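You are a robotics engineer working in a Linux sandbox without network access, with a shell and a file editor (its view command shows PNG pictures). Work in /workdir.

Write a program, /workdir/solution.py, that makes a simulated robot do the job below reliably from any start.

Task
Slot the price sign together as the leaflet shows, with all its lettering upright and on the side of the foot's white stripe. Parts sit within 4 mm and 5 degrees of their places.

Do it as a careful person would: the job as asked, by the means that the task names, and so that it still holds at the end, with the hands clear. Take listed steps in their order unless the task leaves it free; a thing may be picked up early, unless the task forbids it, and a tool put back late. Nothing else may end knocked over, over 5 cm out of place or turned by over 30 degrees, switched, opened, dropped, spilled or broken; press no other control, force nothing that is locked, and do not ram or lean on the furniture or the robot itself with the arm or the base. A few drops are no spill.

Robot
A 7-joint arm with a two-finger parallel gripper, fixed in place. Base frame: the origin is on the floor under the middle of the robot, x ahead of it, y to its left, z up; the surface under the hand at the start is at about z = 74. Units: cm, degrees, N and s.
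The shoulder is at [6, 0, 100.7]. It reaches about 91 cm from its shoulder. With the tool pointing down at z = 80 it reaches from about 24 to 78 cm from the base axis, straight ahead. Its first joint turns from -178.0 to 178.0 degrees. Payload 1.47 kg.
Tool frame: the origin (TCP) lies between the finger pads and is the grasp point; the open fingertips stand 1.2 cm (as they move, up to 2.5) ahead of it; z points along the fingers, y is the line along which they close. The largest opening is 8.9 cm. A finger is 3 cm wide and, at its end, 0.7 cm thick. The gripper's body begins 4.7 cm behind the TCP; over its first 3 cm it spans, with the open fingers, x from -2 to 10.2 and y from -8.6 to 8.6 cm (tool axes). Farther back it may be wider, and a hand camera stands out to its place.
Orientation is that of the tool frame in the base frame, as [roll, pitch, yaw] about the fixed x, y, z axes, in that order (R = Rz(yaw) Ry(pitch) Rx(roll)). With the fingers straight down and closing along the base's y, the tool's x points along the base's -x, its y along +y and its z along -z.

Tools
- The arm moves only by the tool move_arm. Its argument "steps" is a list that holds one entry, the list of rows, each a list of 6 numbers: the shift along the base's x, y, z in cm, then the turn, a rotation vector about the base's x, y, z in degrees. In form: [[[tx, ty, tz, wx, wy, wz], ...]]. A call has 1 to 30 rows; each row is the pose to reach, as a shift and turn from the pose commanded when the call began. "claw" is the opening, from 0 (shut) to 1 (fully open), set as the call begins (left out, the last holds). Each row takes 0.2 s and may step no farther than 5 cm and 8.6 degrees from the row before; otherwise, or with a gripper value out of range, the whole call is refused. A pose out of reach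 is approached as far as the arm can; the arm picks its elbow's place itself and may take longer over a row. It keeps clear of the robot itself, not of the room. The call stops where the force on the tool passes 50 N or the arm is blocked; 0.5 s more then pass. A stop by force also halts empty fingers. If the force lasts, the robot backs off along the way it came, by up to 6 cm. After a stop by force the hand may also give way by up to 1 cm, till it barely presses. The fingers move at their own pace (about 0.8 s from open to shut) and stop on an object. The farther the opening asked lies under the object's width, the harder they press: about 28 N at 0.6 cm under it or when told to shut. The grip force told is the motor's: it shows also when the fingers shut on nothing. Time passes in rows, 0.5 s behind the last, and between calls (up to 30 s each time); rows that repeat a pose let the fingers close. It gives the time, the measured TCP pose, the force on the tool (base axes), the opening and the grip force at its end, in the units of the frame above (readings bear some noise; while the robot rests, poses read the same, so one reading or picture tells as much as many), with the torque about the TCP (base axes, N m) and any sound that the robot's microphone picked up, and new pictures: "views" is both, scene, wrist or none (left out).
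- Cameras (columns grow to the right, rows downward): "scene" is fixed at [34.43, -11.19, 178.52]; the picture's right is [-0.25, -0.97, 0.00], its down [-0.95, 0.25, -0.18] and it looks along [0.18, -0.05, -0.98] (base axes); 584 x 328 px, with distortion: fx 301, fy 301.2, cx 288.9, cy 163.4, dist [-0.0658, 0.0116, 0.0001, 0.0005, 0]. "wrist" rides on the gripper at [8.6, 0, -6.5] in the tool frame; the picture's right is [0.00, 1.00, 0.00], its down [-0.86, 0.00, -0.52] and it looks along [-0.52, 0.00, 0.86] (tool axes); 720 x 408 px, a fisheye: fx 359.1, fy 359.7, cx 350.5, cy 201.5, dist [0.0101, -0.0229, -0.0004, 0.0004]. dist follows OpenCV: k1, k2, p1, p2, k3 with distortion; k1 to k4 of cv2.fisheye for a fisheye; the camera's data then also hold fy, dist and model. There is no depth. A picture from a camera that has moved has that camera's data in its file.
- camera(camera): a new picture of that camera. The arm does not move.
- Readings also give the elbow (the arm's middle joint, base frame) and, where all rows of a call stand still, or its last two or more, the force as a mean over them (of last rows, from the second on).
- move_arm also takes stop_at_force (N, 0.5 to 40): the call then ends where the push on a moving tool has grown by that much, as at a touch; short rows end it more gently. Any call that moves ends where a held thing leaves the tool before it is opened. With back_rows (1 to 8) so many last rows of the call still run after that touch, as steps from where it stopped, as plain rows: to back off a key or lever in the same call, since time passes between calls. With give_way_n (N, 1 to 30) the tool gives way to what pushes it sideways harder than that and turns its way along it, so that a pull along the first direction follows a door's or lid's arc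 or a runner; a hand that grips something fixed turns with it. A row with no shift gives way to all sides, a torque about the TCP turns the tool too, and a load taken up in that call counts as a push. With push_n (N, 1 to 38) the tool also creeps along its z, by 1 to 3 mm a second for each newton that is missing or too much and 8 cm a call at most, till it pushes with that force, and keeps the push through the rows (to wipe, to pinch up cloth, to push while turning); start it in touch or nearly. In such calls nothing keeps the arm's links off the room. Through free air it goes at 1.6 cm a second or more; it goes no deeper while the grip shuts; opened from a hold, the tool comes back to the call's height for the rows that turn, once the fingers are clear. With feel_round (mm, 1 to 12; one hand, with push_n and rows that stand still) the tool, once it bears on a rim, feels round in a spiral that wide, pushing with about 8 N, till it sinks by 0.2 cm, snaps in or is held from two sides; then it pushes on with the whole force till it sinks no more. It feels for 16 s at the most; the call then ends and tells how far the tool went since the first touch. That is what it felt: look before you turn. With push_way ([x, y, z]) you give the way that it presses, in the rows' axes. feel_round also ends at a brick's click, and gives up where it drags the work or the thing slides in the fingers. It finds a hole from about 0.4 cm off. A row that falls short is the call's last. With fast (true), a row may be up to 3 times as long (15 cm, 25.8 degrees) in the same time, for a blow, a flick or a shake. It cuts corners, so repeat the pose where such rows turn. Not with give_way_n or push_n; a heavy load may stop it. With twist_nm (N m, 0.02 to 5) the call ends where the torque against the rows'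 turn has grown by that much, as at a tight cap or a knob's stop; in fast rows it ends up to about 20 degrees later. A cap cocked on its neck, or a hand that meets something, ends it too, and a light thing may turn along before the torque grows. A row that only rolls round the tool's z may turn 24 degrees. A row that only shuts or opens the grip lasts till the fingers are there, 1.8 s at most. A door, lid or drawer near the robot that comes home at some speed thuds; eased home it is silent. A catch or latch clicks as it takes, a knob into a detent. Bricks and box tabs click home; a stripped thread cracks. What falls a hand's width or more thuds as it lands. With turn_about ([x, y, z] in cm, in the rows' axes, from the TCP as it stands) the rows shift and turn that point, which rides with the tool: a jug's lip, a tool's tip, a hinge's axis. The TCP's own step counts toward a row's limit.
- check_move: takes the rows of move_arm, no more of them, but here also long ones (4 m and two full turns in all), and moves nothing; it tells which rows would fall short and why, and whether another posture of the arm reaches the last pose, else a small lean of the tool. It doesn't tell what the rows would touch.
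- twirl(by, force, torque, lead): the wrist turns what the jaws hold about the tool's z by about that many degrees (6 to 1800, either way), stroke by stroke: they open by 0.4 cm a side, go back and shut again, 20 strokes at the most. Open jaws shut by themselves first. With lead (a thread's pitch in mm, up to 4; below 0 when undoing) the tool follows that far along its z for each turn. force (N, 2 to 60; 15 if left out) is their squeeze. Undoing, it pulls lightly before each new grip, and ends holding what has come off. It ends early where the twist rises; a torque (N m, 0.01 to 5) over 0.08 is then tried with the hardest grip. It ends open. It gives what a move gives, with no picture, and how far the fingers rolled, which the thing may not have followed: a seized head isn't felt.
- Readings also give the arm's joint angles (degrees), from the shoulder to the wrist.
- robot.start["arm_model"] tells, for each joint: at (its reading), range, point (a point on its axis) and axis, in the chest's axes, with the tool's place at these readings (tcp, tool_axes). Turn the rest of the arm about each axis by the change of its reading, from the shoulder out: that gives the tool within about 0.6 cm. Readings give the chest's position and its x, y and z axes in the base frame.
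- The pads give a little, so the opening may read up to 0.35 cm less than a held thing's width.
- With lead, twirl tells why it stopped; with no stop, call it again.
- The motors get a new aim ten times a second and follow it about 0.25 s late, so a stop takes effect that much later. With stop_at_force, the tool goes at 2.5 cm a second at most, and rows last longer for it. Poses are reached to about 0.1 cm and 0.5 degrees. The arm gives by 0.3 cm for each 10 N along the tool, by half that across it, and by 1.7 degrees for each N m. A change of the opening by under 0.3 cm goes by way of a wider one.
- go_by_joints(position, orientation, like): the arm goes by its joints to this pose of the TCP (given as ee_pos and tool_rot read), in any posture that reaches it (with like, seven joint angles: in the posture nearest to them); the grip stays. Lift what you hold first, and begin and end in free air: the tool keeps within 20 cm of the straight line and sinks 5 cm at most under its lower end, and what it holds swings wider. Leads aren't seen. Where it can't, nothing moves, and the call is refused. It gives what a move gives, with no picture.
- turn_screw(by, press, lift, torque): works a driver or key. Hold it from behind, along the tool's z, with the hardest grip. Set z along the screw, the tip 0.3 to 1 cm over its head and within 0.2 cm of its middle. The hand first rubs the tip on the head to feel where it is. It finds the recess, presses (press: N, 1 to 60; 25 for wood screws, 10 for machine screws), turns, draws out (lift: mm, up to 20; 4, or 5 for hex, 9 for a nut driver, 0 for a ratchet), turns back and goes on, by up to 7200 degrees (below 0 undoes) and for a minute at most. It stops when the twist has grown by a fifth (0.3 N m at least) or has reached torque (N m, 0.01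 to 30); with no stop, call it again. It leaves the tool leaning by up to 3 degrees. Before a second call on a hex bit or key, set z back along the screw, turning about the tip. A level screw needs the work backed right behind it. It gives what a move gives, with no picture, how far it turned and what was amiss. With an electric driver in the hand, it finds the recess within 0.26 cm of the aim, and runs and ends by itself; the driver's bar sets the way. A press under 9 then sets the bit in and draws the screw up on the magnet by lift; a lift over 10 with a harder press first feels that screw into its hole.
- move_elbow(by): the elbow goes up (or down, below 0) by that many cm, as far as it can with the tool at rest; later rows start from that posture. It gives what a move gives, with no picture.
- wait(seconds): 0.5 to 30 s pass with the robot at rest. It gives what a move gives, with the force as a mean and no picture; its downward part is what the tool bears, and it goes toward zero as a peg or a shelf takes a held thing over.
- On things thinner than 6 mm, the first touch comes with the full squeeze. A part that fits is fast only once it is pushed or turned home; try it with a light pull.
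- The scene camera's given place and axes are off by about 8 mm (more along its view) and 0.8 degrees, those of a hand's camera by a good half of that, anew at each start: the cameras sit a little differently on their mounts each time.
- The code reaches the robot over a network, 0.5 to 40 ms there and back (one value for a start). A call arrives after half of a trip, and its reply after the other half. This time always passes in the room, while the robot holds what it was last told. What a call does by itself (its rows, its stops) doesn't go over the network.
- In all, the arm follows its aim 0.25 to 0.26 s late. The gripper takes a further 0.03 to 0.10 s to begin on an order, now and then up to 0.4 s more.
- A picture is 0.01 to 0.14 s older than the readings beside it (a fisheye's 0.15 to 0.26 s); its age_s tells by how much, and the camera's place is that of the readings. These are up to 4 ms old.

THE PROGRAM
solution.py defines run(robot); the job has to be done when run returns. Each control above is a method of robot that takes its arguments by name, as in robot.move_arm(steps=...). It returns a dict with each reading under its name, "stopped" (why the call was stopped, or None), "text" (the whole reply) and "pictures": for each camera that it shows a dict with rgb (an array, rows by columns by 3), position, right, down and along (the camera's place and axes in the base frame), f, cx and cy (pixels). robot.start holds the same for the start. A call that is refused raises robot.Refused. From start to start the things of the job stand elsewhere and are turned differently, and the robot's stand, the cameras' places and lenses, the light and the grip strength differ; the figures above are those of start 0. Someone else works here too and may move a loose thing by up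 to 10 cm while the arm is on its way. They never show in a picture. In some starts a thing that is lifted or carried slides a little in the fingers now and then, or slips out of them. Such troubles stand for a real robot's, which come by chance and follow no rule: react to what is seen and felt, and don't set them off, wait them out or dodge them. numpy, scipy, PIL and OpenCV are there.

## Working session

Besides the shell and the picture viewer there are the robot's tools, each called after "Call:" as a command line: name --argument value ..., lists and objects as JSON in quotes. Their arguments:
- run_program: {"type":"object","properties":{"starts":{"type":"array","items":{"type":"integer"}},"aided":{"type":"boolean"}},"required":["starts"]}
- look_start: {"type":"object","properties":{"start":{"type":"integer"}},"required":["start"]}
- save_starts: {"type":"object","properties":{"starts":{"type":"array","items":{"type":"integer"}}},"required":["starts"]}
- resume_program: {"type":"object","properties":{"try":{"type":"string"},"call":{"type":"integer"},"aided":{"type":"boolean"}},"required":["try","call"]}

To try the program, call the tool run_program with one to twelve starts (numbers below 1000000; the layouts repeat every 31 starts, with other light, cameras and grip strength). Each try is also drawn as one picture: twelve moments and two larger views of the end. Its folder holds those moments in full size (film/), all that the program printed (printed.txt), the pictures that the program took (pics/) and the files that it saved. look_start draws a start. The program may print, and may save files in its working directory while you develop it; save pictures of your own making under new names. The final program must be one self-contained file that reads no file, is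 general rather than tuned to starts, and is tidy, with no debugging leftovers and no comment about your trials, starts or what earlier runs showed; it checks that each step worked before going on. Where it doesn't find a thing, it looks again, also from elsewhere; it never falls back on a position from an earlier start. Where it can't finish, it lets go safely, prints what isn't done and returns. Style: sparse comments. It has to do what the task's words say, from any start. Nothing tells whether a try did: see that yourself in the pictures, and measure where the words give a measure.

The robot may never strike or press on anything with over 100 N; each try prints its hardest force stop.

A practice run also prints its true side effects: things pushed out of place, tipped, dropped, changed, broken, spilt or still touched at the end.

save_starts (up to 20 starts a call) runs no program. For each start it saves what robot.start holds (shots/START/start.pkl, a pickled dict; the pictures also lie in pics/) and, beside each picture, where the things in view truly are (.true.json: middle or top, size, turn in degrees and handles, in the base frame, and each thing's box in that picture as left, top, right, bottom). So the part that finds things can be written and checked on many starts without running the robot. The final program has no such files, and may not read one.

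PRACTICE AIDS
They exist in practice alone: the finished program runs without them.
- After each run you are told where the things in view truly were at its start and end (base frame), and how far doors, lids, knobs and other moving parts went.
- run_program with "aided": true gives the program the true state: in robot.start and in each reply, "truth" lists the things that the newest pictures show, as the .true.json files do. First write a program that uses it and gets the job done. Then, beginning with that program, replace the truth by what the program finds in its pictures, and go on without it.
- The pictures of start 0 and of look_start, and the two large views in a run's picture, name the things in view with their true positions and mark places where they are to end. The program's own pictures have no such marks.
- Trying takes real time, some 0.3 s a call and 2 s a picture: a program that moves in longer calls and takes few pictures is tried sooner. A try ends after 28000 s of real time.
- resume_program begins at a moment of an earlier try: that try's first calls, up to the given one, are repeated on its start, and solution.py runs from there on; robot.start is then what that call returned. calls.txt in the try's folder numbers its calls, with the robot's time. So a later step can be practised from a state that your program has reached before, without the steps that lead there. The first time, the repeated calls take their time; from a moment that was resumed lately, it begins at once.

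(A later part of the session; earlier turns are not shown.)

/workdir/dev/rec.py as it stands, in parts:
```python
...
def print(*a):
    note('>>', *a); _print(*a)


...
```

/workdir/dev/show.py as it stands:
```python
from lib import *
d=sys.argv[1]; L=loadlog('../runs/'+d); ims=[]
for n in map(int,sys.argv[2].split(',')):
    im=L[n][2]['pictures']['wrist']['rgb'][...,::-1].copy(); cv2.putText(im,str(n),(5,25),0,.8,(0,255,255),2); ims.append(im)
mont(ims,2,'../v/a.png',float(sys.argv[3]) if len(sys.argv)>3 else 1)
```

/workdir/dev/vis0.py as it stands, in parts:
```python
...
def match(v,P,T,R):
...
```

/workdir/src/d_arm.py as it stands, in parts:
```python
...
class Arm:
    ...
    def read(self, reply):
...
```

```bash
cd /workdir && grep -n -m1 -B14 'fingers met' runs/022_start22/trace.txt | grep -v 'mount\|survey' | cut -c1-190; cd dev; n=$(grep -m1 -B14 'fingers met' ../runs/022_start22/trace.txt | grep PIC | tail -1 | awk '{print substr($1,2)}'); python3 show.py 022_start22 40,42,45,47,$n 0.9
```

```text
210-   #153 375.2 move [42.13, -40.0, 78.07] [180.0, -14.9, -0.1] [-47, 24, -2, 120, 27, 27, -73] F [-0.2, -0.6, -1.9] w 3.01  stopped in row 4: the force on the tool changed by as much a 
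211-lower [ 0.08 -0.    0.04] [-0.2 -0.6 -1.9] True
212-   #154 376.5 move [42.02, -40.04, 78.04] [180.0, -14.9, -0.1] [-47, 24, -2, 120, 27, 27, -73] F [-0.05, -0.05, -0.36] w 5.35   
213-   #155 377.6 move [42.03, -39.97, 82.01] [180.0, -14.9, -0.1] [-46, 19, -4, 120, 24, 32, -70] F [-0.7, 0.5, -0.1] w 5.35   
214-plan upright 3.27 [ 0.    0.71 -0.71] [-0.   -1.89  0.7 ] [0. 0. 0.] 3.7 [ 32.16  60.56 -42.33  85.06 -13.12  44.12 100.72]
215-   #156 380.3 move [42.01, -40.12, 98.46] [180.0, -14.8, 0.0] [-45, 6, -7, 109, 15, 55, -60] F [-0.3, -0.2, -0.1] w 3.68   
216-   #157 382.4 go_b [56.49, -31.3, 99.9] [169.7, -6.8, -43.1] [-5, 22, -27, 87, -1, 68, 13] F [-0.2, 0.7, -0.2] w 3.68   
217-   #158 384.6 go_b [70.53, -11.53, 98.53] [179.9, -45.0, -83.3] [34, 41, -46, 79, -17, 63, 88] F [-0.3, -0.6, -0.8] w 3.68   
218-   #159 386.3 move [70.52, -11.45, 85.05] [179.9, -45.0, -83.3] [33, 51, -43, 86, -16, 50, 97] F [-0.03, -0.27, -0.87] w 3.68 PIC  
219-hover [-0.01 -0.09 -0.  ] 1.0042351721116969
220-   #160 388.4 move [70.61, -11.63, 80.94] [180.0, -45.0, -84.4] [32, 56, -42, 84, -15, 48, 99] F [-0.1, 0.4, 0.3] w 3.68   
221-   #161 390.4 move [70.55, -11.55, 78.25] [179.9, -45.0, -84.3] [31, 58, -41, 84, -14, 46, 101] F [0.9, 0.1, 1.5] w 3.68  stopped in row 1: the force on the tool changed by as much a 
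222-   #162 391.3 move [70.56, -11.54, 78.25] [179.9, -45.0, -84.3] [31, 58, -41, 84, -14, 46, 101] F [-0.3, 0.5, 0.7] w 3.68  stopped in row 1: the force on the tool changed by as much a 
223-   #163 392.0 move [70.46, -11.62, 80.79] [179.9, -44.9, -84.2] [32, 55, -42, 85, -15, 47, 99] F [-0.7, 0.0, -0.5] w 3.68   
224:>> Trouble: the fingers met something on the way to the upright
```

View /workdir/v/a.png

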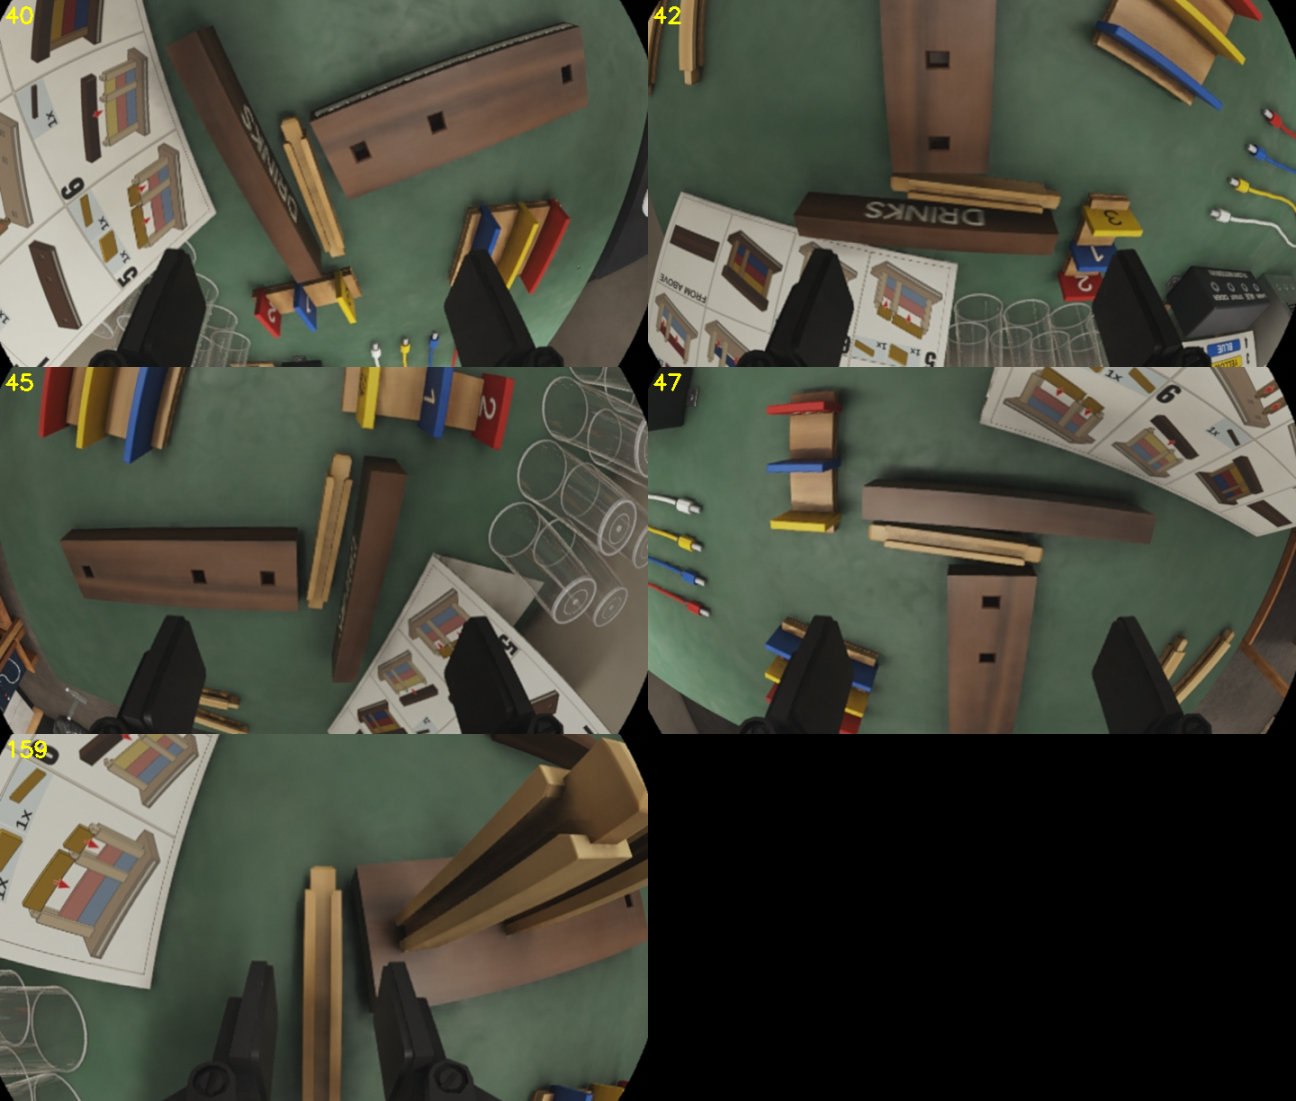

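```bash
cd /workdir && n=$(grep -n -m1 'TEST DROP' runs/022_start10/trace.txt | cut -d: -f1); sed -n "$((n-3)),$((n+75))p" runs/022_start10/trace.txt | grep -v '^mount\|^survey\| go_b ' | sed 's/\[[-0-9, ]*\] F/F/' | cut -c1-150
```

```text
held upright [-0.01  0.02  0.06] 114 1.00 1.00
sign [ 0.1   0.06  0.    0.   -0.   -0.04] 165 0.94 0.94
   #26 98.0 move [60.82, -34.76, 86.88] [-179.9, 45.0, 165.7] F [0.8, 0.3, -0.5] w 2.43   
>> TEST DROP upright over
   #27 101.1 move [58.52, -35.07, 87.93] [178.0, 45.2, 165.7] F [-0.15, -0.02, -0.12] w 2.4  the held thing left the tool; the commanded pose is now t
   #28 102.4 move [58.52, -35.06, 87.93] [178.0, 45.2, 165.7] F [-0.03, 0.12, -0.24] w 4.84   
   #29 103.6 move [58.5, -35.02, 91.8] [178.0, 45.1, 165.7] F [-0.1, -0.8, -0.4] w 4.84   
   #30 106.6 move [58.42, -35.19, 98.75] [178.2, 45.2, 165.6] F [-0.5, 0.3, 0.8] w 8.83   
   #32 109.7 move [54.58, -26.14, 102.79] [-179.8, 9.0, -169.2] F [0.55, 0.28, -0.12] w 8.83 PIC  
foot [ 65.44 -23.95  75.33] -104.1
inspect upright [-0.    0.    0.39  1.    0.23 -0.16] 183 0.16 0.78
inspect upright [ 0.02 -0.   -0.21 -1.49  4.19 -0.09] 227 0.37 1.00
   #34 112.8 move [59.67, -27.39, 104.63] [-180.0, -2.8, -149.2] F [0.35, 0.15, 0.0] w 8.83 PIC  
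foot [ 65.43 -23.95  75.33] -104.1
inspect upright [-0.    0.01  0.18 -0.21  0.32 -0.48] 361 0.10 0.86
inspect upright [ 0.05 -0.02  1.57  6.58  3.08  1.63] 464 0.39 1.00
   #36 115.5 move [57.65, -38.66, 101.13] [179.9, 0.9, -144.1] F [-0.24, -0.03, -0.12] w 8.83 PIC  
   #38 119.2 move [55.72, -31.74, 100.5] [-158.1, -6.7, -146.6] F [-0.09, 0.06, 0.04] w 8.83 PIC  
   #40 122.2 move [63.63, -21.17, 98.59] [-179.9, -63.0, -94.4] F [0.01, -0.04, -0.02] w 8.83 PIC  
   #42 126.0 move [63.96, -37.02, 102.05] [179.9, -11.3, -54.3] F [0.24, 0.05, 0.2] w 8.83 PIC  
inspect upright [0.03 0.03 0.13 1.49 0.99 0.1 ] 838 0.39 0.82
inspect upright [0.03 0.03 0.13 1.54 1.04 0.07] 838 0.38 0.82
MEND upright inf
>> Trouble: the upright is not in its place
   #44 130.3 move [55.94, 13.94, 107.97] [-179.8, -31.0, -0.2] F [-0.11, 0.22, -0.19] w 8.83 PIC  
   #46 133.9 move [54.0, -34.03, 108.0] [180.0, -30.9, 0.0] F [-0.06, 0.35, 0.18] w 8.83 PIC  
   #48 138.0 move [54.96, -27.38, 99.53] [-179.8, 0.1, -89.8] F [-0.01, 0.51, -0.11] w 8.83 PIC  
   #50 142.5 move [47.1, 1.94, 99.53] [-179.8, 0.1, 70.0] F [0.07, 0.19, -0.34] w 8.83 PIC  
trace of upright [40.4   6.   74.43]
   #52 150.1 move [45.52, -1.74, 96.88] [-180.0, 0.9, -56.5] F [0.19, 0.23, -0.1] w 8.83 PIC  
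   #54 158.8 move [29.3, 12.24, 99.67] [-157.7, -6.7, -159.3] F [0.17, -0.3, 0.06] w 8.83 PIC  
   #56 163.8 move [43.1, 14.93, 96.92] [-179.7, 1.0, 73.6] F [-0.2, 0.42, 0.13] w 8.83 PIC  
   #58 166.6 move [47.18, 7.1, 99.86] [-165.4, -16.1, 72.5] F [0.04, -0.29, 0.2] w 8.83 PIC  
trace of upright [68.    2.4  78.93]
   #60 177.7 move [71.21, -3.98, 98.06] [179.9, 1.3, -62.8] F [-0.03, -0.3, -0.12] w 8.83 PIC  
   #63 183.4 move [61.59, -0.84, 98.01] [-180.0, 1.1, -153.0] F [-0.26, 0.02, 0.15] w 8.83 PIC  
   #66 191.1 move [64.77, 8.79, 98.04] [-179.8, 1.1, 117.0] F [0.07, 0.04, 0.21] w 8.83 PIC  
   #68 194.5 move [70.09, 3.48, 97.25] [179.9, -10.8, 27.1] F [0.11, 0.33, -0.07] w 8.83 PIC  
   #70 204.4 move [41.11, 18.33, 101.71] [-179.9, -34.8, 29.9] F [-0.04, -0.15, 0.09] w 8.83 PIC  
   #72 207.2 move [59.98, -10.02, 101.98] [-179.8, -31.0, 0.1] F [-0.34, 0.21, -0.2] w 8.83 PIC  
   #74 209.8 move [39.45, -37.86, 101.74] [-179.9, -35.0, -40.0] F [-0.14, 0.01, -0.01] w 8.83 PIC  
   #76 213.7 move [38.01, -2.49, 104.97] [179.9, -19.9, -69.9] F [0.25, -0.06, 0.26] w 8.83 PIC  
trace of upright [ 60.4  -36.8   78.93]
   #78 221.5 move [56.66, -42.89, 98.05] [-179.9, 1.2, -121.3] F [-0.03, 0.09, 0.0] w 8.83 PIC  
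   #80 225.5 move [53.25, -35.98, 98.03] [180.0, 1.1, 173.7] F [0.17, -0.12, 0.05] w 8.83 PIC  
   #83 233.1 move [61.22, -29.67, 98.02] [-179.7, 1.0, 83.7] F [0.11, 0.04, -0.13] w 8.83 PIC  
   #85 236.6 move [62.8, -37.06, 97.28] [179.9, -10.9, -6.3] F [0.09, -0.39, 0.35] w 8.83 PIC  
```

```bash
cd /workdir && n=$(grep -n -m1 'TEST DROP' runs/022_start10/trace.txt | cut -d: -f1); sed -n "$((n+75)),\$p" runs/022_start10/trace.txt | grep -v '^mount\|^survey\|^   #' | cut -c1-150 | head -50; cd dev;  python3 show.py 022_start10 32,36,78,80,83,85 0.8
```

```text
plan upright 0.76 [ 0.   -0.71  0.71] [-0.    1.89 -0.7 ] [0. 0. 0.] 4.8000000000000025 [-57.1   57.35  11.74  75.27  55.19  31.63 -98.99]
hover [-0.05  0.02  0.  ] 0.057025792348520774
>> Trouble: the fingers did not get the upright squarely
trace of upright [ 61.6  -44.8   74.43]
any way upright [ 62.92 -44.97  75.13] [ 0.01  1.   -0.  ] 0.86 lying 0.87 2
trace of upright [46.    6.8  78.93]
trace of upright [68.    2.4  78.93]
trace of upright [ 60.8  -36.    87.93]
any way upright [ 60.45 -35.23  85.68] [-0. -0.  1.] 0.84 lying 0.30 1
drag to [ 63.62 -23.26  75.33] -129.07102031126024
>> Trouble: the foot is no longer where it was
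drag to [ 59.41 -21.52  75.33] -104.22544336440285
>> Trouble: the foot is no longer where it was
drag to [ 59.42 -21.53  75.33] -104.16875640997185
>> Trouble: the foot is no longer where it was
drag to [ 59.44 -21.53  75.33] -104.1953980026471
>> Trouble: the foot is no longer where it was
drag to [ 59.41 -21.52  75.33] -104.17028194842302
>> Trouble: the foot is no longer where it was
drag to [ 59.42 -21.54  75.33] -104.21899828482175
>> Trouble: the foot is no longer where it was
>> Not done: the foot is no longer where it was. Missing from the sign: upright, upright, upright, blue name slat, blue price slat, red name slat, red
```

View /workdir/v/a.png

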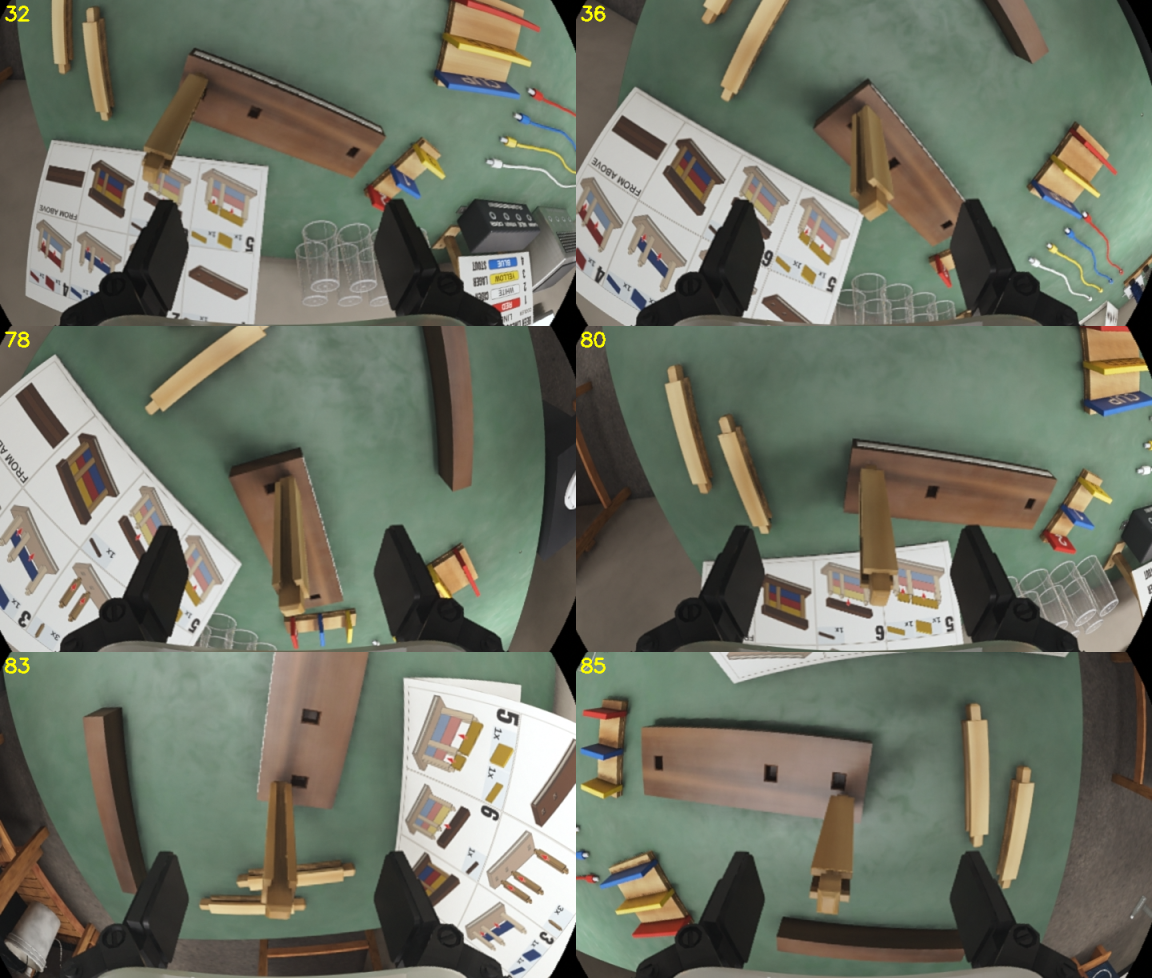

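```bash
cd /workdir && grep -m1 -B12 'squarely' runs/022_start10/trace.txt | grep -v '^mount\|^survey' | sed 's/\[[-0-9, ]*\] F/F/' | cut -c1-150; echo; n=$(grep -n 'SLID' runs/022_start16/trace.txt | sed -n 2p | cut -d: -f1); sed -n "$((n-10)),$((n+62))p" runs/022_start16/trace.txt | grep -v '^mount\|^survey' | sed 's/\[[-0-9, ]*\] F/F/' | cut -c1-120
```

```text
plan upright 0.76 [ 0.   -0.71  0.71] [-0.    1.89 -0.7 ] [0. 0. 0.] 4.8000000000000025 [-57.1   57.35  11.74  75.27  55.19  31.63 -98.99]
   #92 264.7 go_b [68.33, -6.16, 103.25] [-176.1, -31.1, 20.6] F [0.0, -0.1, -0.1] w 8.83   
   #93 266.3 go_b [60.37, -51.29, 97.88] [-179.7, -45.1, 1.5] F [0.8, 0.0, 0.2] w 8.83   
   #94 268.0 move [60.4, -51.17, 84.85] [-179.7, -45.0, 1.4] F [0.05, -0.42, -0.24] w 4.86 PIC  
hover [-0.05  0.02  0.  ] 0.057025792348520774
   #95 270.0 move [60.21, -51.33, 80.92] [-179.7, -45.0, 1.5] F [-0.4, 1.6, 0.0] w 4.86   
   #96 272.1 move [60.24, -51.39, 77.16] [-179.7, -45.1, 1.4] F [0.2, -0.8, 0.1] w 4.86   
   #97 273.5 move [60.24, -51.4, 77.18] [-179.7, -45.1, 1.4] F [0.04, -0.04, -0.23] w 0.0 PIC  
   #98 275.0 move [60.24, -51.4, 77.18] [-179.7, -45.1, 1.4] F [-0.13, 0.3, 0.06] w 4.85   
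   #99 276.5 move [60.29, -51.36, 81.02] [-179.7, -45.1, 1.4] F [-0.6, 0.1, -0.9] w 4.85   
>> Trouble: the fingers did not get the upright squarely

hover [-0.01  0.09 -0.  ] 0.5408165434541845
   #96 233.3 move [47.2, -51.45, 80.98] [179.9, -45.1, -7.5] F [0.6, 0.0, 0.1] w 4.84   
   #97 235.4 move [47.27, -51.54, 77.04] [179.8, -45.2, -7.5] F [0.0, -0.3, 0.3] w 4.84   
   #98 236.7 move [47.25, -51.52, 77.0] [179.8, -45.1, -7.5] F [0.37, -0.11, -0.05] w 2.38 PIC  
held upright [-0.02  0.03  0.06] 91 0.95 1.00
   #99 237.9 move [47.19, -51.5, 78.51] [179.9, -45.1, -7.6] F [-0.4, -1.4, -0.7] w 2.38   
   #100 239.9 move [47.26, -51.53, 98.97] [179.9, -45.1, -7.5] F [-0.1, 0.3, -0.8] w 2.38   
   #101 245.5 go_b [53.17, -26.35, 105.56] [179.9, 44.8, 161.0] F [0.5, -0.4, -1.8] w 2.38   
   #102 247.6 move [53.24, -26.33, 89.39] [179.9, 44.8, 161.0] F [0.16, 0.06, -1.13] w 2.38 PIC  
held upright [ 0.21 -0.    0.18] 93 1.00 1.00
SLID [ 0.21 -0.    0.18]
sign [-0.01  0.02  0.   -0.   -0.    0.04] 593 0.98 1.00
   #103 249.9 move [60.86, -28.88, 87.31] [179.9, 44.8, 161.0] F [-0.1, -0.8, -1.0] w 2.38   
   #104 251.9 move [60.89, -28.9, 86.26] [179.9, 44.8, 161.0] F [-0.4, -0.4, -0.9] w 2.38  stopped in row 6: the force o
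lower [ 0.06 -0.02  1.46] [-0.4 -0.4 -0.9] True
   #105 253.2 move [60.88, -28.91, 86.05] [179.9, 44.8, 161.0] F [-0.09, 0.05, 0.08] w 2.38   
  push [-0.09  0.05  0.08]
   #106 254.1 move [60.89, -28.9, 86.13] [179.9, 44.8, 161.0] F [0.5, -0.1, -1.3] w 2.38   
   #107 255.1 move [60.88, -28.92, 86.04] [179.9, 44.9, 161.0] F [0.6, -0.5, 0.5] w 2.38  stopped in row 2: the force on
lower [ 0.05 -0.04  1.24] [ 0.6 -0.5  0.5] True
   #108 256.4 move [60.85, -28.94, 86.04] [179.7, 45.0, 160.9] F [-0.3, 0.97, 4.75] w 2.38   
  push [-0.3   0.97  4.75]
   #109 257.4 move [60.85, -28.91, 86.04] [179.9, 45.0, 160.9] F [0.6, -0.3, 3.7] w 2.38   
   #110 258.5 move [60.83, -28.91, 86.03] [179.9, 45.2, 161.0] F [0.4, -0.4, 0.2] w 2.38  stopped in row 2: the force on
lower [-0.   -0.03  1.23] [ 0.4 -0.4  0.2] True
   #111 259.8 move [60.82, -28.92, 86.01] [179.8, 45.3, 160.9] F [-1.37, 1.47, 5.31] w 2.38   
  push [-1.37  1.47  5.31]
   #112 260.7 move [60.78, -28.89, 86.02] [179.9, 45.3, 160.9] F [1.1, -1.5, 0.9] w 2.38   
   #113 261.6 move [60.78, -28.89, 86.02] [179.8, 45.3, 160.8] F [0.1, -0.8, 0.7] w 2.38  stopped in row 2: the force on
lower [-0.05 -0.01  1.22] [ 0.1 -0.8  0.7] True
   #114 262.9 move [60.8, -28.88, 86.02] [179.9, 45.2, 161.2] F [0.57, -1.13, 4.45] w 2.38   
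  push [ 0.57 -1.13  4.45]
   #115 263.8 move [60.83, -28.9, 86.02] [179.8, 45.0, 161.1] F [0.5, 0.6, 2.5] w 2.38   
   #116 265.5 move [60.73, -28.83, 86.72] [179.7, 44.7, 161.1] F [0.0, 0.18, -0.33] w 2.38   
   #117 266.2 move [60.76, -28.8, 88.3] [179.7, 44.8, 161.1] F [-0.4, -0.2, -0.2] w 2.38   
   #118 267.9 move [53.15, -26.34, 89.67] [179.7, 44.7, 161.1] F [-0.66, -0.04, -0.35] w 2.38 PIC  
held upright [ 1.5  -0.02  1.36] 98 0.40 1.00
sign [-0.07  0.07  0.   -0.   -0.   -0.27] 593 0.99 1.00
   #119 270.4 move [60.8, -28.9, 87.73] [179.8, 45.1, 161.0] F [-0.6, -0.5, 6.8] w 2.38   
   #120 271.6 move [60.85, -28.9, 87.69] [179.7, 45.5, 161.0] F [0.4, -0.2, -0.4] w 2.38  stopped in row 3: the force on
lower [ 0.13 -0.11  2.89] [ 0.4 -0.2 -0.4] True
   #121 272.9 move [60.75, -28.82, 87.69] [180.0, 45.4, 160.7] F [0.45, 0.23, 4.64] w 2.38   
  push [0.45 0.23 4.64]
   #122 273.8 move [60.78, -28.83, 87.69] [-180.0, 45.2, 160.7] F [0.9, -0.3, 4.8] w 2.38   
   #123 274.9 move [60.78, -28.83, 87.67] [-179.9, 45.1, 160.8] F [-0.8, -0.5, 0.2] w 2.38  stopped in row 3: the force 
lower [ 0.06 -0.04  2.87] [-0.8 -0.5  0.2] True
   #124 276.2 move [60.78, -28.86, 87.66] [-180.0, 45.2, 160.7] F [-0.63, 0.61, 5.31] w 2.38   
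  push [-0.63  0.61  5.31]
   #125 277.2 move [60.71, -28.81, 87.66] [-179.9, 45.4, 160.8] F [0.8, -1.0, 2.9] w 2.38   
   #126 278.2 move [60.7, -28.8, 87.65] [-180.0, 45.1, 160.7] F [1.1, 0.2, 2.5] w 2.38  stopped in row 3: the force on t
lower [-0.02 -0.01  2.85] [1.1 0.2 2.5] True
   #127 279.5 move [60.71, -28.82, 87.64] [180.0, 45.2, 160.6] F [-0.71, 0.45, 6.02] w 2.38   
  push [-0.71  0.45  6.02]
   #128 280.5 move [60.7, -28.79, 87.64] [-179.8, 45.3, 160.8] F [-0.2, -0.2, 3.2] w 2.38   
   #129 282.2 move [60.69, -28.7, 88.42] [-179.9, 45.1, 160.7] F [-0.14, 0.0, -0.66] w 2.38   
WEDGED [-0.14  0.   -0.66]
   #130 283.5 move [60.67, -28.73, 87.65] [-180.0, 45.1, 160.7] F [-0.2, -0.8, 1.9] w 2.38   
   #131 284.8 move [60.68, -28.71, 87.54] [179.4, 44.9, 160.3] F [-0.05, -0.23, 0.36] w 4.75   
   #132 285.9 move [60.71, -28.71, 91.51] [179.5, 44.8, 160.4] F [0.3, 1.3, -0.2] w 4.75   
   #133 289.1 move [60.65, -28.76, 99.02] [180.0, 44.9, 160.7] F [0.2, 0.2, -0.3] w 8.86   
   #134 291.0 go_b [55.19, -19.62, 102.92] [-179.9, 9.2, -174.1] F [-0.4, 0.0, -0.4] w 8.86   
   #135 292.1 move [55.19, -19.65, 102.9] [180.0, 9.1, -174.1] F [-0.1, 0.08, 0.02] w 8.86 PIC  
foot [ 66.22 -18.61  75.46] 70.8
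inspect upright [ 0.   -0.    0.   -0.41 -0.06  0.62] 214 0.92 1.00
inspect upright [ 0.01 -0.    0.01 -0.36  0.13  0.56] 241 0.93 1.00
inspect upright [-0.   -0.    0.29 -1.32  0.36  0.21] 183 0.12 0.77
inspect upright [ 0.01 -0.    1.61 -1.55 -6.01 -0.11] 253 0.19 0.46
   #136 294.1 go_b [60.08, -21.57, 104.72] [179.7, -3.0, -154.3] F [0.4, -0.3, -0.2] w 8.86   
   #137 295.2 move [60.08, -21.57, 104.77] [179.8, -3.0, -154.3] F [0.05, 0.06, -0.02] w 8.86 PIC  
foot [ 66.22 -18.6   75.46] 70.7
inspect upright [ 0.02 -0.01  0.17  6.08 -0.1  -0.14] 360 0.23 0.82
inspect upright [ -0.03   0.01   1.63 -13.15  -0.24   0.71] 331 0.18 0.87
   #138 297.3 go_b [57.75, -33.41, 101.23] [179.9, 1.2, -140.2] F [-0.4, -0.3, -0.4] w 8.86   
```

```bash
cd /workdir/dev;  python3 show.py 022_start16 98,102,118,135 0.9
```

```text
(no output)
```

View /workdir/v/a.png

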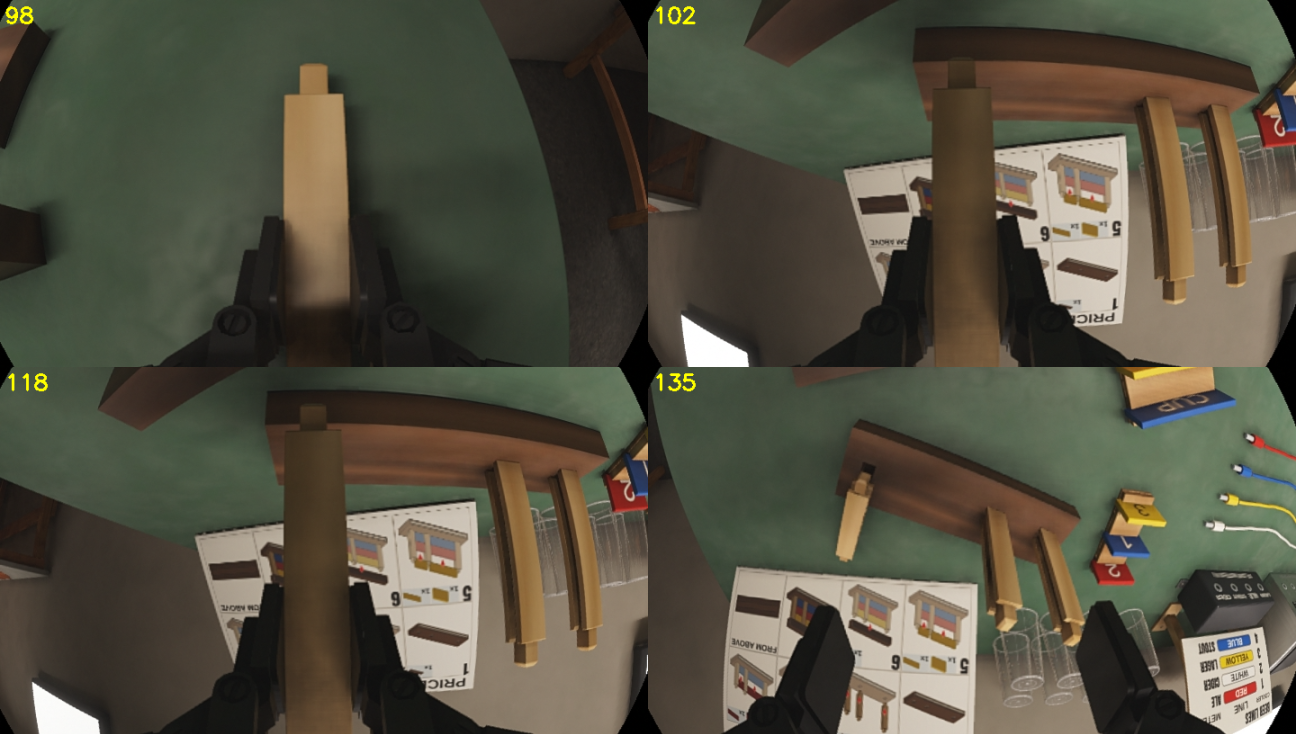

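```bash
cd /workdir && cat > dev/stats.py <<'EOF'
import glob,re,sys,collections
import numpy as np
pat=sys.argv[1]
H=collections.defaultdict(list); P=collections.defaultdict(list)
for f in sorted(glob.glob(f'runs/{pat}/trace.txt')):
    L=open(f).read().split('\n'); cur=None; n=0
    for i,l in enumerate(L):
        m=re.match(r'held (.*?) \[(.*?)\] (\d+) ([\d.]+) ([\d.]+)',l)
        if m:
            k=m[1].split()[-2] if 'slat' in m[1] else m[1]; H[k].append(float(m[4])); cur=k
            if float(m[4])<0.7: print(f[5:-10],i,l)
        if l.startswith('  push'): n+=1
        if l.startswith(('held','foot','>> Trouble')) and any(x.startswith('lower') for x in L[max(0,i-9):i]) and last!=lastlower:
            P[kind].append(n); last=lastlower
            if n>=3: print('   pushes',f[5:-10],i,kind,n)
            n=0
        if l.startswith('lower'): lastlower=(f,i); kind=cur
        if i==0: last=None; lastlower=None
for k in H: print(k,len(H[k]),np.percentile(H[k],[1,5,20,50]), 'pushes',sorted(collections.Counter(P[k]).items()))
EOF
python3 dev/stats.py '02[0-2]*' | cut -c1-150
```

```text
   pushes 020_start1 55 upright 3
   pushes 020_start1 137 upright 4
   pushes 020_start1 278 price 3
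   pushes 020_start24 150 upright 4
   pushes 021_start11 65 upright 3
021_start11 292 held blue price slat [-0.12  0.03  0.33] 48 0.60 0.90
   pushes 021_start3 88 upright 3
021_start3 337 held yellow name slat [-0.02  0.06  0.5 ] 170 0.32 0.80
   pushes 021_start5 489 header 3
   pushes 021_start9 93 upright 4
   pushes 021_start9 359 price 4
   pushes 021_start9 498 header 3
   pushes 022_start12 91 upright 4
   pushes 022_start12 764 price 3
   pushes 022_start12 849 price 5
   pushes 022_start13 315 price 3
   pushes 022_start13 357 name 3
022_start16 169 held upright [ 1.5  -0.02  1.36] 98 0.40 1.00
   pushes 022_start16 169 upright 4
   pushes 022_start16 267 upright 4
   pushes 022_start19 109 upright 5
   pushes 022_start19 283 name 3
   pushes 022_start4 156 upright 4
022_start7 252 held red name slat [-0.03  0.02  0.04] 174 0.63 0.95
   pushes 022_start8 337 name 3
022_start8 349 held red price slat [-0.06  0.    0.08] 115 0.59 0.96
upright 164 [0.7752 0.86   0.94   0.99  ] pushes [(0, 39), (1, 20), (2, 2), (3, 3), (4, 7), (5, 1)]
name 146 [0.711 0.94  0.97  0.99 ] pushes [(0, 57), (1, 1), (3, 3)]
price 145 [0.6484 0.882  0.958  1.    ] pushes [(0, 54), (3, 3), (4, 1), (5, 1)]
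header 44 [0.7501 0.8    0.826  0.88  ] pushes [(0, 16), (3, 2)]
```

```bash
cd /workdir && for x in 020_start1:137 020_start24:150 021_start9:93 022_start12:91 022_start16:267 022_start19:109 022_start4:156; do r=${x%:*}; n=${x#*:}; echo == $x; sed -n "$((n-42)),$((n+22))p" runs/$r/trace.txt | grep '^held\|^lower\|^  push\|^SLID\|^sign\|WEDGED\|Trouble' | sed 's/ \+/ /g; s/\] \[.*\] True/] T/' | tr '\n' ';' | cut -c1-900; echo; done
```

```text
== 020_start1:137
held upright [-0.01 0.01 0.1 ] 106 0.90 1.00;held upright [ 0.14 -0.01 0.35] 110 0.94 1.00;sign [ 0.16 -0.06 0. 0. -0. 0.12] 588 0.89 0.95;lower [0.04 0.05 2.15] T; push [-2.02 0.96 3.58];lower [-0.02 -0.06 0.72] [-0.7 -1.9 0.6] False;lower [-0.01 -0.06 0.52] T; push [-1.04 -1.21 4.89];lower [-0.06 -0.08 0.51] T; push [-0.37 -0.08 4.4 ];lower [-0.05 -0.1 0.5 ] T; push [-0.19 -0.8 4.61];held blue name slat [-0. 0.02 0.18] 129 1.00 1.00;held blue name slat [0.09 0.09 0.2 ] 160 0.94 1.00;SLID [0. 0. 0.2];sign [-0. -0.12 0. -0. 0. -0.03] 573 0.90 1.00;

== 020_start24:150
held upright [-0.05 0.01 0.11] 114 1.00 1.00;held upright [ 0.04 0.01 -0.08] 92 1.00 1.00;sign [-0.11 0.28 -0. -0. 0. -0. ] 274 0.86 1.00;lower [-0. 0.01 1.63] T; push [-0.38 -1.63 3.15];lower [ 0.05 -0.09 1.51] T; push [-0.47 -1.74 4.81];lower [ 0.02 -0.24 1.45] T; push [1.43 0.4 3.44];lower [ 0.11 -0.25 1.31] T; push [ 2.21 -1.05 3.37];lower [ 0.18 -0.24 0.61] [ 0.7 -2.2 0.7] False;lower [ 0.2 -0.25 -0.11] T;held blue name slat [-0.02 0.02 0.05] 178 1.00 0.97;held blue name slat [-0. -0.02 -0.03] 178 1.00 0.97;sign [ 0.01 0.02 -0. -0. 0. -0.1 ] 597 0.90 1.00;

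== 021_start9:93
lower [-0.1 0. 0.44] T; push [-0.45 1. 4.7 ];lower [-0.09 0.01 0.45] T; push [-0.83 0.97 4.2 ];held upright [ 0.02 -0.04 -0.06] 90 0.99 1.00;held upright [ 0.01 0.03 -0.04] 73 1.00 1.00;sign [ 0.12 -0.01 0. 0. -0. 0.41] 320 0.87 0.95;lower [ 0.02 -0.03 1.2 ] [ 0. 0.5 -1.1] False;lower [ 0.06 -0.01 0.04] T;held upright [ 0.02 -0.01 0.02] 100 0.99 1.00;held upright [-0.1 0.02 0.22] 112 0.95 1.00;SLID [-0.1 0. 0.22];sign [ 0.01 -0.02 0. 0. -0. -0.05] 593 0.96 0.95;

== 022_start12:91
held upright [ 0.03 0.13 -0.1 ] 86 1.00 1.00;held upright [ 0.16 -0. 0.29] 89 1.00 1.00;sign [-0.1 0.02 0. 0. -0. 0.21] 377 0.96 1.00;lower [ 0. -0.02 1.73] T; push [-1.65 0.24 3.13];lower [-0.1 0.06 0.58] [ 0.2 -1.7 0. ] False;lower [-0.08 0.03 0.27] T; push [-2.7 0.39 5.47];lower [-0.17 0.01 0.26] T; push [0.36 0.26 4.67];lower [-0.08 -0.01 0.29] T; push [-0.46 0.15 4.77];held upright [ 0.04 0.13 -0.11] 86 0.99 1.00;held upright [-0.08 0. 0.04] 86 1.00 1.00;sign [-0.01 0.03 0. -0. -0. -0.35] 540 0.72 1.00;

== 022_start16:267
held upright [-0.01 0. -0.05] 101 0.84 0.99;held upright [0.06 0.04 0.33] 94 1.00 1.00;sign [-0.13 0.03 -0. -0. 0. -0.09] 593 0.97 1.00;lower [-0.05 -0.04 1.61] T; push [-0.15 -0.15 -0.21];lower [-0.05 -0.02 0.62] [ 0.1 -0.7 -1.5] False;lower [-0.05 -0.03 0.21] T;held blue name slat [0.01 0.02 0.03] 172 0.99 1.00;held blue name slat [-0.01 0.01 -0.02] 175 1.00 0.95;sign [ 0.02 0.04 0. -0. 0. -0. ] 457 0.98 1.00;

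== 022_start19:109
held upright [-0.02 0.07 0.04] 90 1.00 1.00;held upright [ 0.12 -0.01 0.47] 97 1.00 1.00;sign [-0.06 0.02 -0. 0. 0. 0.08] 313 0.93 1.00;lower [-0.01 0.06 1.21] [ 0.9 -0.1 0.8] False;lower [-0.03 0.01 0.62] [ 0.8 0.1 -0.7] False;lower [-0.02 0.02 0.44] T; push [-1.34 -0.09 3.61];lower [-0.01 0.03 0.44] T; push [-2.76 -0.11 6.76];lower [-0.15 -0. 0.38] T; push [1.19 0.27 4.15];lower [-0.17 0.04 0.38] T; push [-1.21 -0.46 4.05];lower [-0.19 0.03 0.38] T; push [-2.28 -0.22 7.5 ];held upright [-0.03 0.06 0.04] 91 1.00 1.00;>> Trouble: the arm was stopped: the held thing left the tool; the commanded pose is now the measured one;

== 022_start4:156
held upright [-0.02 0.09 -0. ] 77 0.96 1.00;held upright [ 0.01 -0.03 0.07] 77 0.93 1.00;sign [ 0.04 -0.42 0. 0. -0. -0.06] 115 0.94 1.00;lower [-0.01 0.1 1.65] T; push [-1.34 1.37 2.81];lower [-0.04 0.13 1.61] T; push [0.56 1. 3.77];lower [-0.05 0.27 1.51] T; push [-2.56 2.07 5.18];lower [-0.14 0.26 1.43] T; push [ 0.3 0.89 -0.35];lower [-0.17 0.28 0.65] [1.6 0.8 0.4] False;lower [-0.15 0.3 0.03] T;held blue name slat [-0.03 0.07 -0.02] 141 1.00 1.00;held blue name slat [-0.03 0.02 0.21] 144 1.00 0.94;SLID [-0. 0. 0.21];sign [-0.02 -0.05 -0. -0. 0. 0.03] 601 0.88 1.00;
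```

```bash
cd /workdir && cat > dev/stats2.py <<'EOF'
import glob,re,sys
import numpy as np
V=lambda s: np.array(s.split(),float)
out=[]
for f in sorted(glob.glob(f'runs/{sys.argv[1]}/trace.txt')):
    L=open(f).read().split('\n'); cur=None
    for i,l in enumerate(L):
        m=re.match(r'held upright \[(.*?)\] (\d+) ([\d.]+)',l)
        if m and any(x.startswith('sign') for x in L[i+1:i+3]):
            cur=dict(f=f[5:-10],i=i,d=V(m[1]),s=np.zeros(3),low=[],yaw=float(re.findall(r'\[(.*?)\]',L[i-1])[1].split(',')[2]),pitch=float(re.findall(r'\[(.*?)\]',L[i-1])[1].split(',')[1])); out.append(cur)
        elif l.startswith('held'): cur=None
        if cur and l.startswith('SLID'): cur['s']=V(l[6:-1])
        if cur and l.startswith('lower'): cur['low'].append(V(re.findall(r'\[(.*?)\]',l)[0]))
for c in out:
    if not c['low']: continue
    p=c['low'][-1]; a=np.radians(c['yaw']); way=-np.array([np.cos(a),np.sin(a)])   # horizontal way of the tool's z
    # true slide = applied + residual ; residual axial = height, residual forward = -offset along way
    ax=.707*(c['s'][0]+c['s'][2])+p[2]; fw=.707*(c['s'][2]-c['s'][0])-p[:2]@way
    d=c['d']
    print(f"{c['f']:12s} d {d[0]:5.2f} {d[2]:5.2f}  u {d[0]+.27*d[2]:5.2f} seen ax {.707*(d[0]+d[2]):5.2f} fw {.707*(d[2]-d[0]):5.2f} applied {c['s'].any():d} | felt ax {ax:5.2f} fw {fw:5.2f} n {len(c['low'])}")
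EOF
python3 dev/stats2.py '02[0-2]*' | sort -k6 -n
```

```text
020_start26  d -0.09  0.08  u -0.07 seen ax -0.01 fw  0.12 applied 0 | felt ax -0.05 fw -0.01 n 3
020_start26  d -0.08  0.11  u -0.05 seen ax  0.02 fw  0.13 applied 1 | felt ax  0.03 fw  0.02 n 3
020_start14  d -0.02 -0.08  u -0.04 seen ax -0.07 fw -0.04 applied 0 | felt ax -0.01 fw  0.03 n 3
020_start22  d -0.03 -0.05  u -0.04 seen ax -0.06 fw -0.01 applied 0 | felt ax  0.06 fw -0.02 n 2
021_start22  d -0.02 -0.07  u -0.04 seen ax -0.06 fw -0.04 applied 0 | felt ax  0.10 fw -0.02 n 2
021_start9   d -0.10  0.22  u -0.04 seen ax  0.08 fw  0.23 applied 1 | felt ax  0.12 fw  0.14 n 3
020_start22  d -0.01 -0.08  u -0.03 seen ax -0.06 fw -0.05 applied 0 | felt ax  0.01 fw  0.01 n 3
020_start26  d -0.04  0.05  u -0.03 seen ax  0.01 fw  0.06 applied 0 | felt ax -0.07 fw -0.04 n 3
022_start12  d -0.11  0.30  u -0.03 seen ax  0.13 fw  0.29 applied 0 | felt ax  0.05 fw  0.01 n 2
022_start8   d -0.04  0.04  u -0.03 seen ax  0.00 fw  0.06 applied 0 | felt ax  0.00 fw  0.07 n 3
021_start22  d  0.00 -0.07  u -0.02 seen ax -0.05 fw -0.05 applied 0 | felt ax -0.04 fw  0.02 n 2
021_start0   d -0.03  0.08  u -0.01 seen ax  0.04 fw  0.08 applied 0 | felt ax -0.06 fw -0.02 n 3
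021_start11  d -0.02  0.05  u -0.01 seen ax  0.02 fw  0.05 applied 0 | felt ax  0.12 fw -0.10 n 3
022_start13  d -0.03  0.07  u -0.01 seen ax  0.03 fw  0.07 applied 0 | felt ax  0.06 fw  0.01 n 3
022_start16  d  0.00 -0.02  u -0.01 seen ax -0.01 fw -0.01 applied 0 | felt ax  0.05 fw  0.00 n 3
022_start4   d -0.02  0.02  u -0.01 seen ax  0.00 fw  0.03 applied 0 | felt ax -0.03 fw  0.01 n 2
020_start2   d -0.00  0.01  u  0.00 seen ax  0.01 fw  0.01 applied 0 | felt ax  0.04 fw -0.04 n 2
021_start0   d  0.01 -0.04  u -0.00 seen ax -0.02 fw -0.04 applied 0 | felt ax -0.02 fw -0.02 n 2
021_start22  d  0.02 -0.06  u  0.00 seen ax -0.03 fw -0.06 applied 0 | felt ax  0.08 fw -0.11 n 4
021_start7   d -0.03  0.12  u  0.00 seen ax  0.06 fw  0.11 applied 1 | felt ax  0.09 fw -0.02 n 3
021_start9   d  0.01 -0.04  u -0.00 seen ax -0.02 fw -0.04 applied 0 | felt ax  0.04 fw -0.06 n 2
022_start13  d -0.01  0.05  u  0.00 seen ax  0.03 fw  0.04 applied 0 | felt ax  0.04 fw -0.06 n 3
022_start15  d -0.02  0.09  u  0.00 seen ax  0.05 fw  0.08 applied 0 | felt ax  0.00 fw -0.14 n 2
022_start15  d -0.03  0.12  u  0.00 seen ax  0.06 fw  0.11 applied 1 | felt ax  0.05 fw  0.03 n 3
022_start19  d  0.02 -0.09  u -0.00 seen ax -0.05 fw -0.08 applied 0 | felt ax -0.04 fw -0.01 n 2
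022_start8   d  0.01 -0.02  u  0.00 seen ax -0.01 fw -0.02 applied 0 | felt ax  0.04 fw -0.00 n 3
020_start2   d  0.02 -0.02  u  0.01 seen ax  0.00 fw -0.03 applied 0 | felt ax  0.09 fw  0.05 n 3
020_start24  d -0.01  0.09  u  0.01 seen ax  0.06 fw  0.07 applied 0 | felt ax -0.05 fw -0.14 n 3
021_start0   d  0.02 -0.03  u  0.01 seen ax -0.01 fw -0.04 applied 0 | felt ax  0.05 fw  0.01 n 2
021_start5   d  0.03 -0.07  u  0.01 seen ax -0.03 fw -0.07 applied 0 | felt ax  0.12 fw  0.03 n 3
021_start7   d  0.01 -0.01  u  0.01 seen ax  0.00 fw -0.01 applied 0 | felt ax  0.03 fw -0.07 n 3
022_start7   d  0.01 -0.01  u  0.01 seen ax  0.00 fw -0.01 applied 0 | felt ax  0.08 fw -0.04 n 3
020_start19  d  0.04 -0.07  u  0.02 seen ax -0.02 fw -0.08 applied 0 | felt ax -0.06 fw -0.02 n 2
020_start2   d -0.02  0.13  u  0.02 seen ax  0.08 fw  0.11 applied 1 | felt ax  0.01 fw  0.05 n 3
020_start22  d  0.03 -0.04  u  0.02 seen ax -0.01 fw -0.05 applied 0 | felt ax  0.12 fw -0.08 n 3
020_start24  d  0.04 -0.08  u  0.02 seen ax -0.03 fw -0.08 applied 0 | felt ax -0.11 fw -0.19 n 6
020_start24  d -0.00  0.09  u  0.02 seen ax  0.06 fw  0.06 applied 0 | felt ax -0.03 fw -0.06 n 3
020_start28  d  0.06 -0.15  u  0.02 seen ax -0.06 fw -0.15 applied 1 | felt ax  0.08 fw -0.07 n 3
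021_start3   d -0.01  0.10  u  0.02 seen ax  0.06 fw  0.08 applied 1 | felt ax  0.11 fw -0.04 n 2
021_start3   d -0.01  0.12  u  0.02 seen ax  0.08 fw  0.09 applied 1 | felt ax  0.11 fw -0.00 n 3
021_start6   d -0.01  0.12  u  0.02 seen ax  0.08 fw  0.09 applied 1 | felt ax  0.11 fw  0.12 n 3
022_start4   d  0.00  0.06  u  0.02 seen ax  0.04 fw  0.04 applied 0 | felt ax  0.00 fw -0.03 n 2
020_start1   d  0.01  0.07  u  0.03 seen ax  0.06 fw  0.04 applied 0 | felt ax  0.14 fw -0.01 n 3
020_start28  d  0.06 -0.11  u  0.03 seen ax -0.04 fw -0.12 applied 1 | felt ax  0.05 fw -0.08 n 3
021_start11  d -0.00  0.12  u  0.03 seen ax  0.08 fw  0.08 applied 1 | felt ax  0.10 fw -0.07 n 3
022_start13  d  0.03  0.01  u  0.03 seen ax  0.03 fw -0.01 applied 0 | felt ax  0.07 fw -0.01 n 2
022_start22  d  0.04 -0.05  u  0.03 seen ax -0.01 fw -0.06 applied 0 | felt ax -0.01 fw -0.02 n 3
022_start4   d  0.01  0.07  u  0.03 seen ax  0.06 fw  0.04 applied 0 | felt ax  0.03 fw  0.30 n 6
022_start7   d  0.03 -0.00  u  0.03 seen ax  0.02 fw -0.02 applied 0 | felt ax  0.12 fw -0.06 n 3
020_start14  d  0.03  0.04  u  0.04 seen ax  0.05 fw  0.01 applied 0 | felt ax  0.09 fw -0.03 n 3
020_start14  d  0.04  0.01  u  0.04 seen ax  0.04 fw -0.02 applied 0 | felt ax  0.07 fw  0.00 n 2
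020_start28  d  0.06 -0.09  u  0.04 seen ax -0.02 fw -0.11 applied 0 | felt ax  0.09 fw -0.01 n 2
021_start5   d  0.02  0.06  u  0.04 seen ax  0.06 fw  0.03 applied 0 | felt ax  0.08 fw -0.06 n 3
022_start7   d  0.02  0.07  u  0.04 seen ax  0.06 fw  0.04 applied 0 | felt ax  0.09 fw -0.03 n 2
021_start11  d  0.01  0.13  u  0.05 seen ax  0.10 fw  0.08 applied 1 | felt ax  0.13 fw -0.09 n 5
021_start5   d  0.04  0.05  u  0.05 seen ax  0.06 fw  0.01 applied 0 | felt ax  0.23 fw -0.02 n 3
021_start6   d  0.01  0.13  u  0.05 seen ax  0.10 fw  0.08 applied 1 | felt ax  0.07 fw -0.01 n 3
021_start6   d  0.02  0.11  u  0.05 seen ax  0.09 fw  0.06 applied 1 | felt ax  0.06 fw  0.05 n 3
022_start15  d  0.04  0.05  u  0.05 seen ax  0.06 fw  0.01 applied 0 | felt ax  0.03 fw -0.00 n 3
021_start3   d -0.04  0.37  u  0.06 seen ax  0.23 fw  0.29 applied 0 | felt ax  0.33 fw  0.11 n 4
020_start19  d  0.00  0.28  u  0.08 seen ax  0.20 fw  0.20 applied 1 | felt ax  0.16 fw  0.17 n 2
021_start7   d  0.07  0.07  u  0.09 seen ax  0.10 fw  0.00 applied 0 | felt ax -0.02 fw -0.07 n 3
022_start22  d  0.08  0.06  u  0.10 seen ax  0.10 fw -0.01 applied 0 | felt ax  0.16 fw  0.03 n 4
022_start8   d  0.06  0.16  u  0.10 seen ax  0.16 fw  0.07 applied 1 | felt ax  0.22 fw  0.07 n 3
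022_start19  d  0.09  0.11  u  0.12 seen ax  0.14 fw  0.01 applied 1 | felt ax  0.12 fw -0.04 n 3
022_start16  d  0.06  0.33  u  0.15 seen ax  0.28 fw  0.19 applied 0 | felt ax  0.21 fw  0.04 n 3
020_start1   d  0.14  0.35  u  0.23 seen ax  0.35 fw  0.15 applied 0 | felt ax  0.50 fw  0.07 n 5
022_start16  d  0.19  0.13  u  0.23 seen ax  0.23 fw -0.04 applied 1 | felt ax  0.29 fw  0.06 n 3
022_start12  d  0.16  0.29  u  0.24 seen ax  0.32 fw  0.09 applied 0 | felt ax  0.29 fw  0.08 n 5
022_start19  d  0.12  0.47  u  0.25 seen ax  0.42 fw  0.25 applied 0 | felt ax  0.38 fw  0.19 n 7
022_start16  d  0.21  0.18  u  0.26 seen ax  0.28 fw -0.02 applied 1 | felt ax  1.50 fw  0.02 n 4
021_start9   d  0.18  0.36  u  0.28 seen ax  0.38 fw  0.13 applied 0 | felt ax  0.45 fw  0.09 n 5
020_start1   d  0.33  0.26  u  0.40 seen ax  0.42 fw -0.05 applied 0 | felt ax  0.46 fw -0.02 n 4
022_start16  d  1.50  1.36  u  1.87 seen ax  2.02 fw -0.10 applied 0 | felt ax  2.85 fw  0.02 n 3
```

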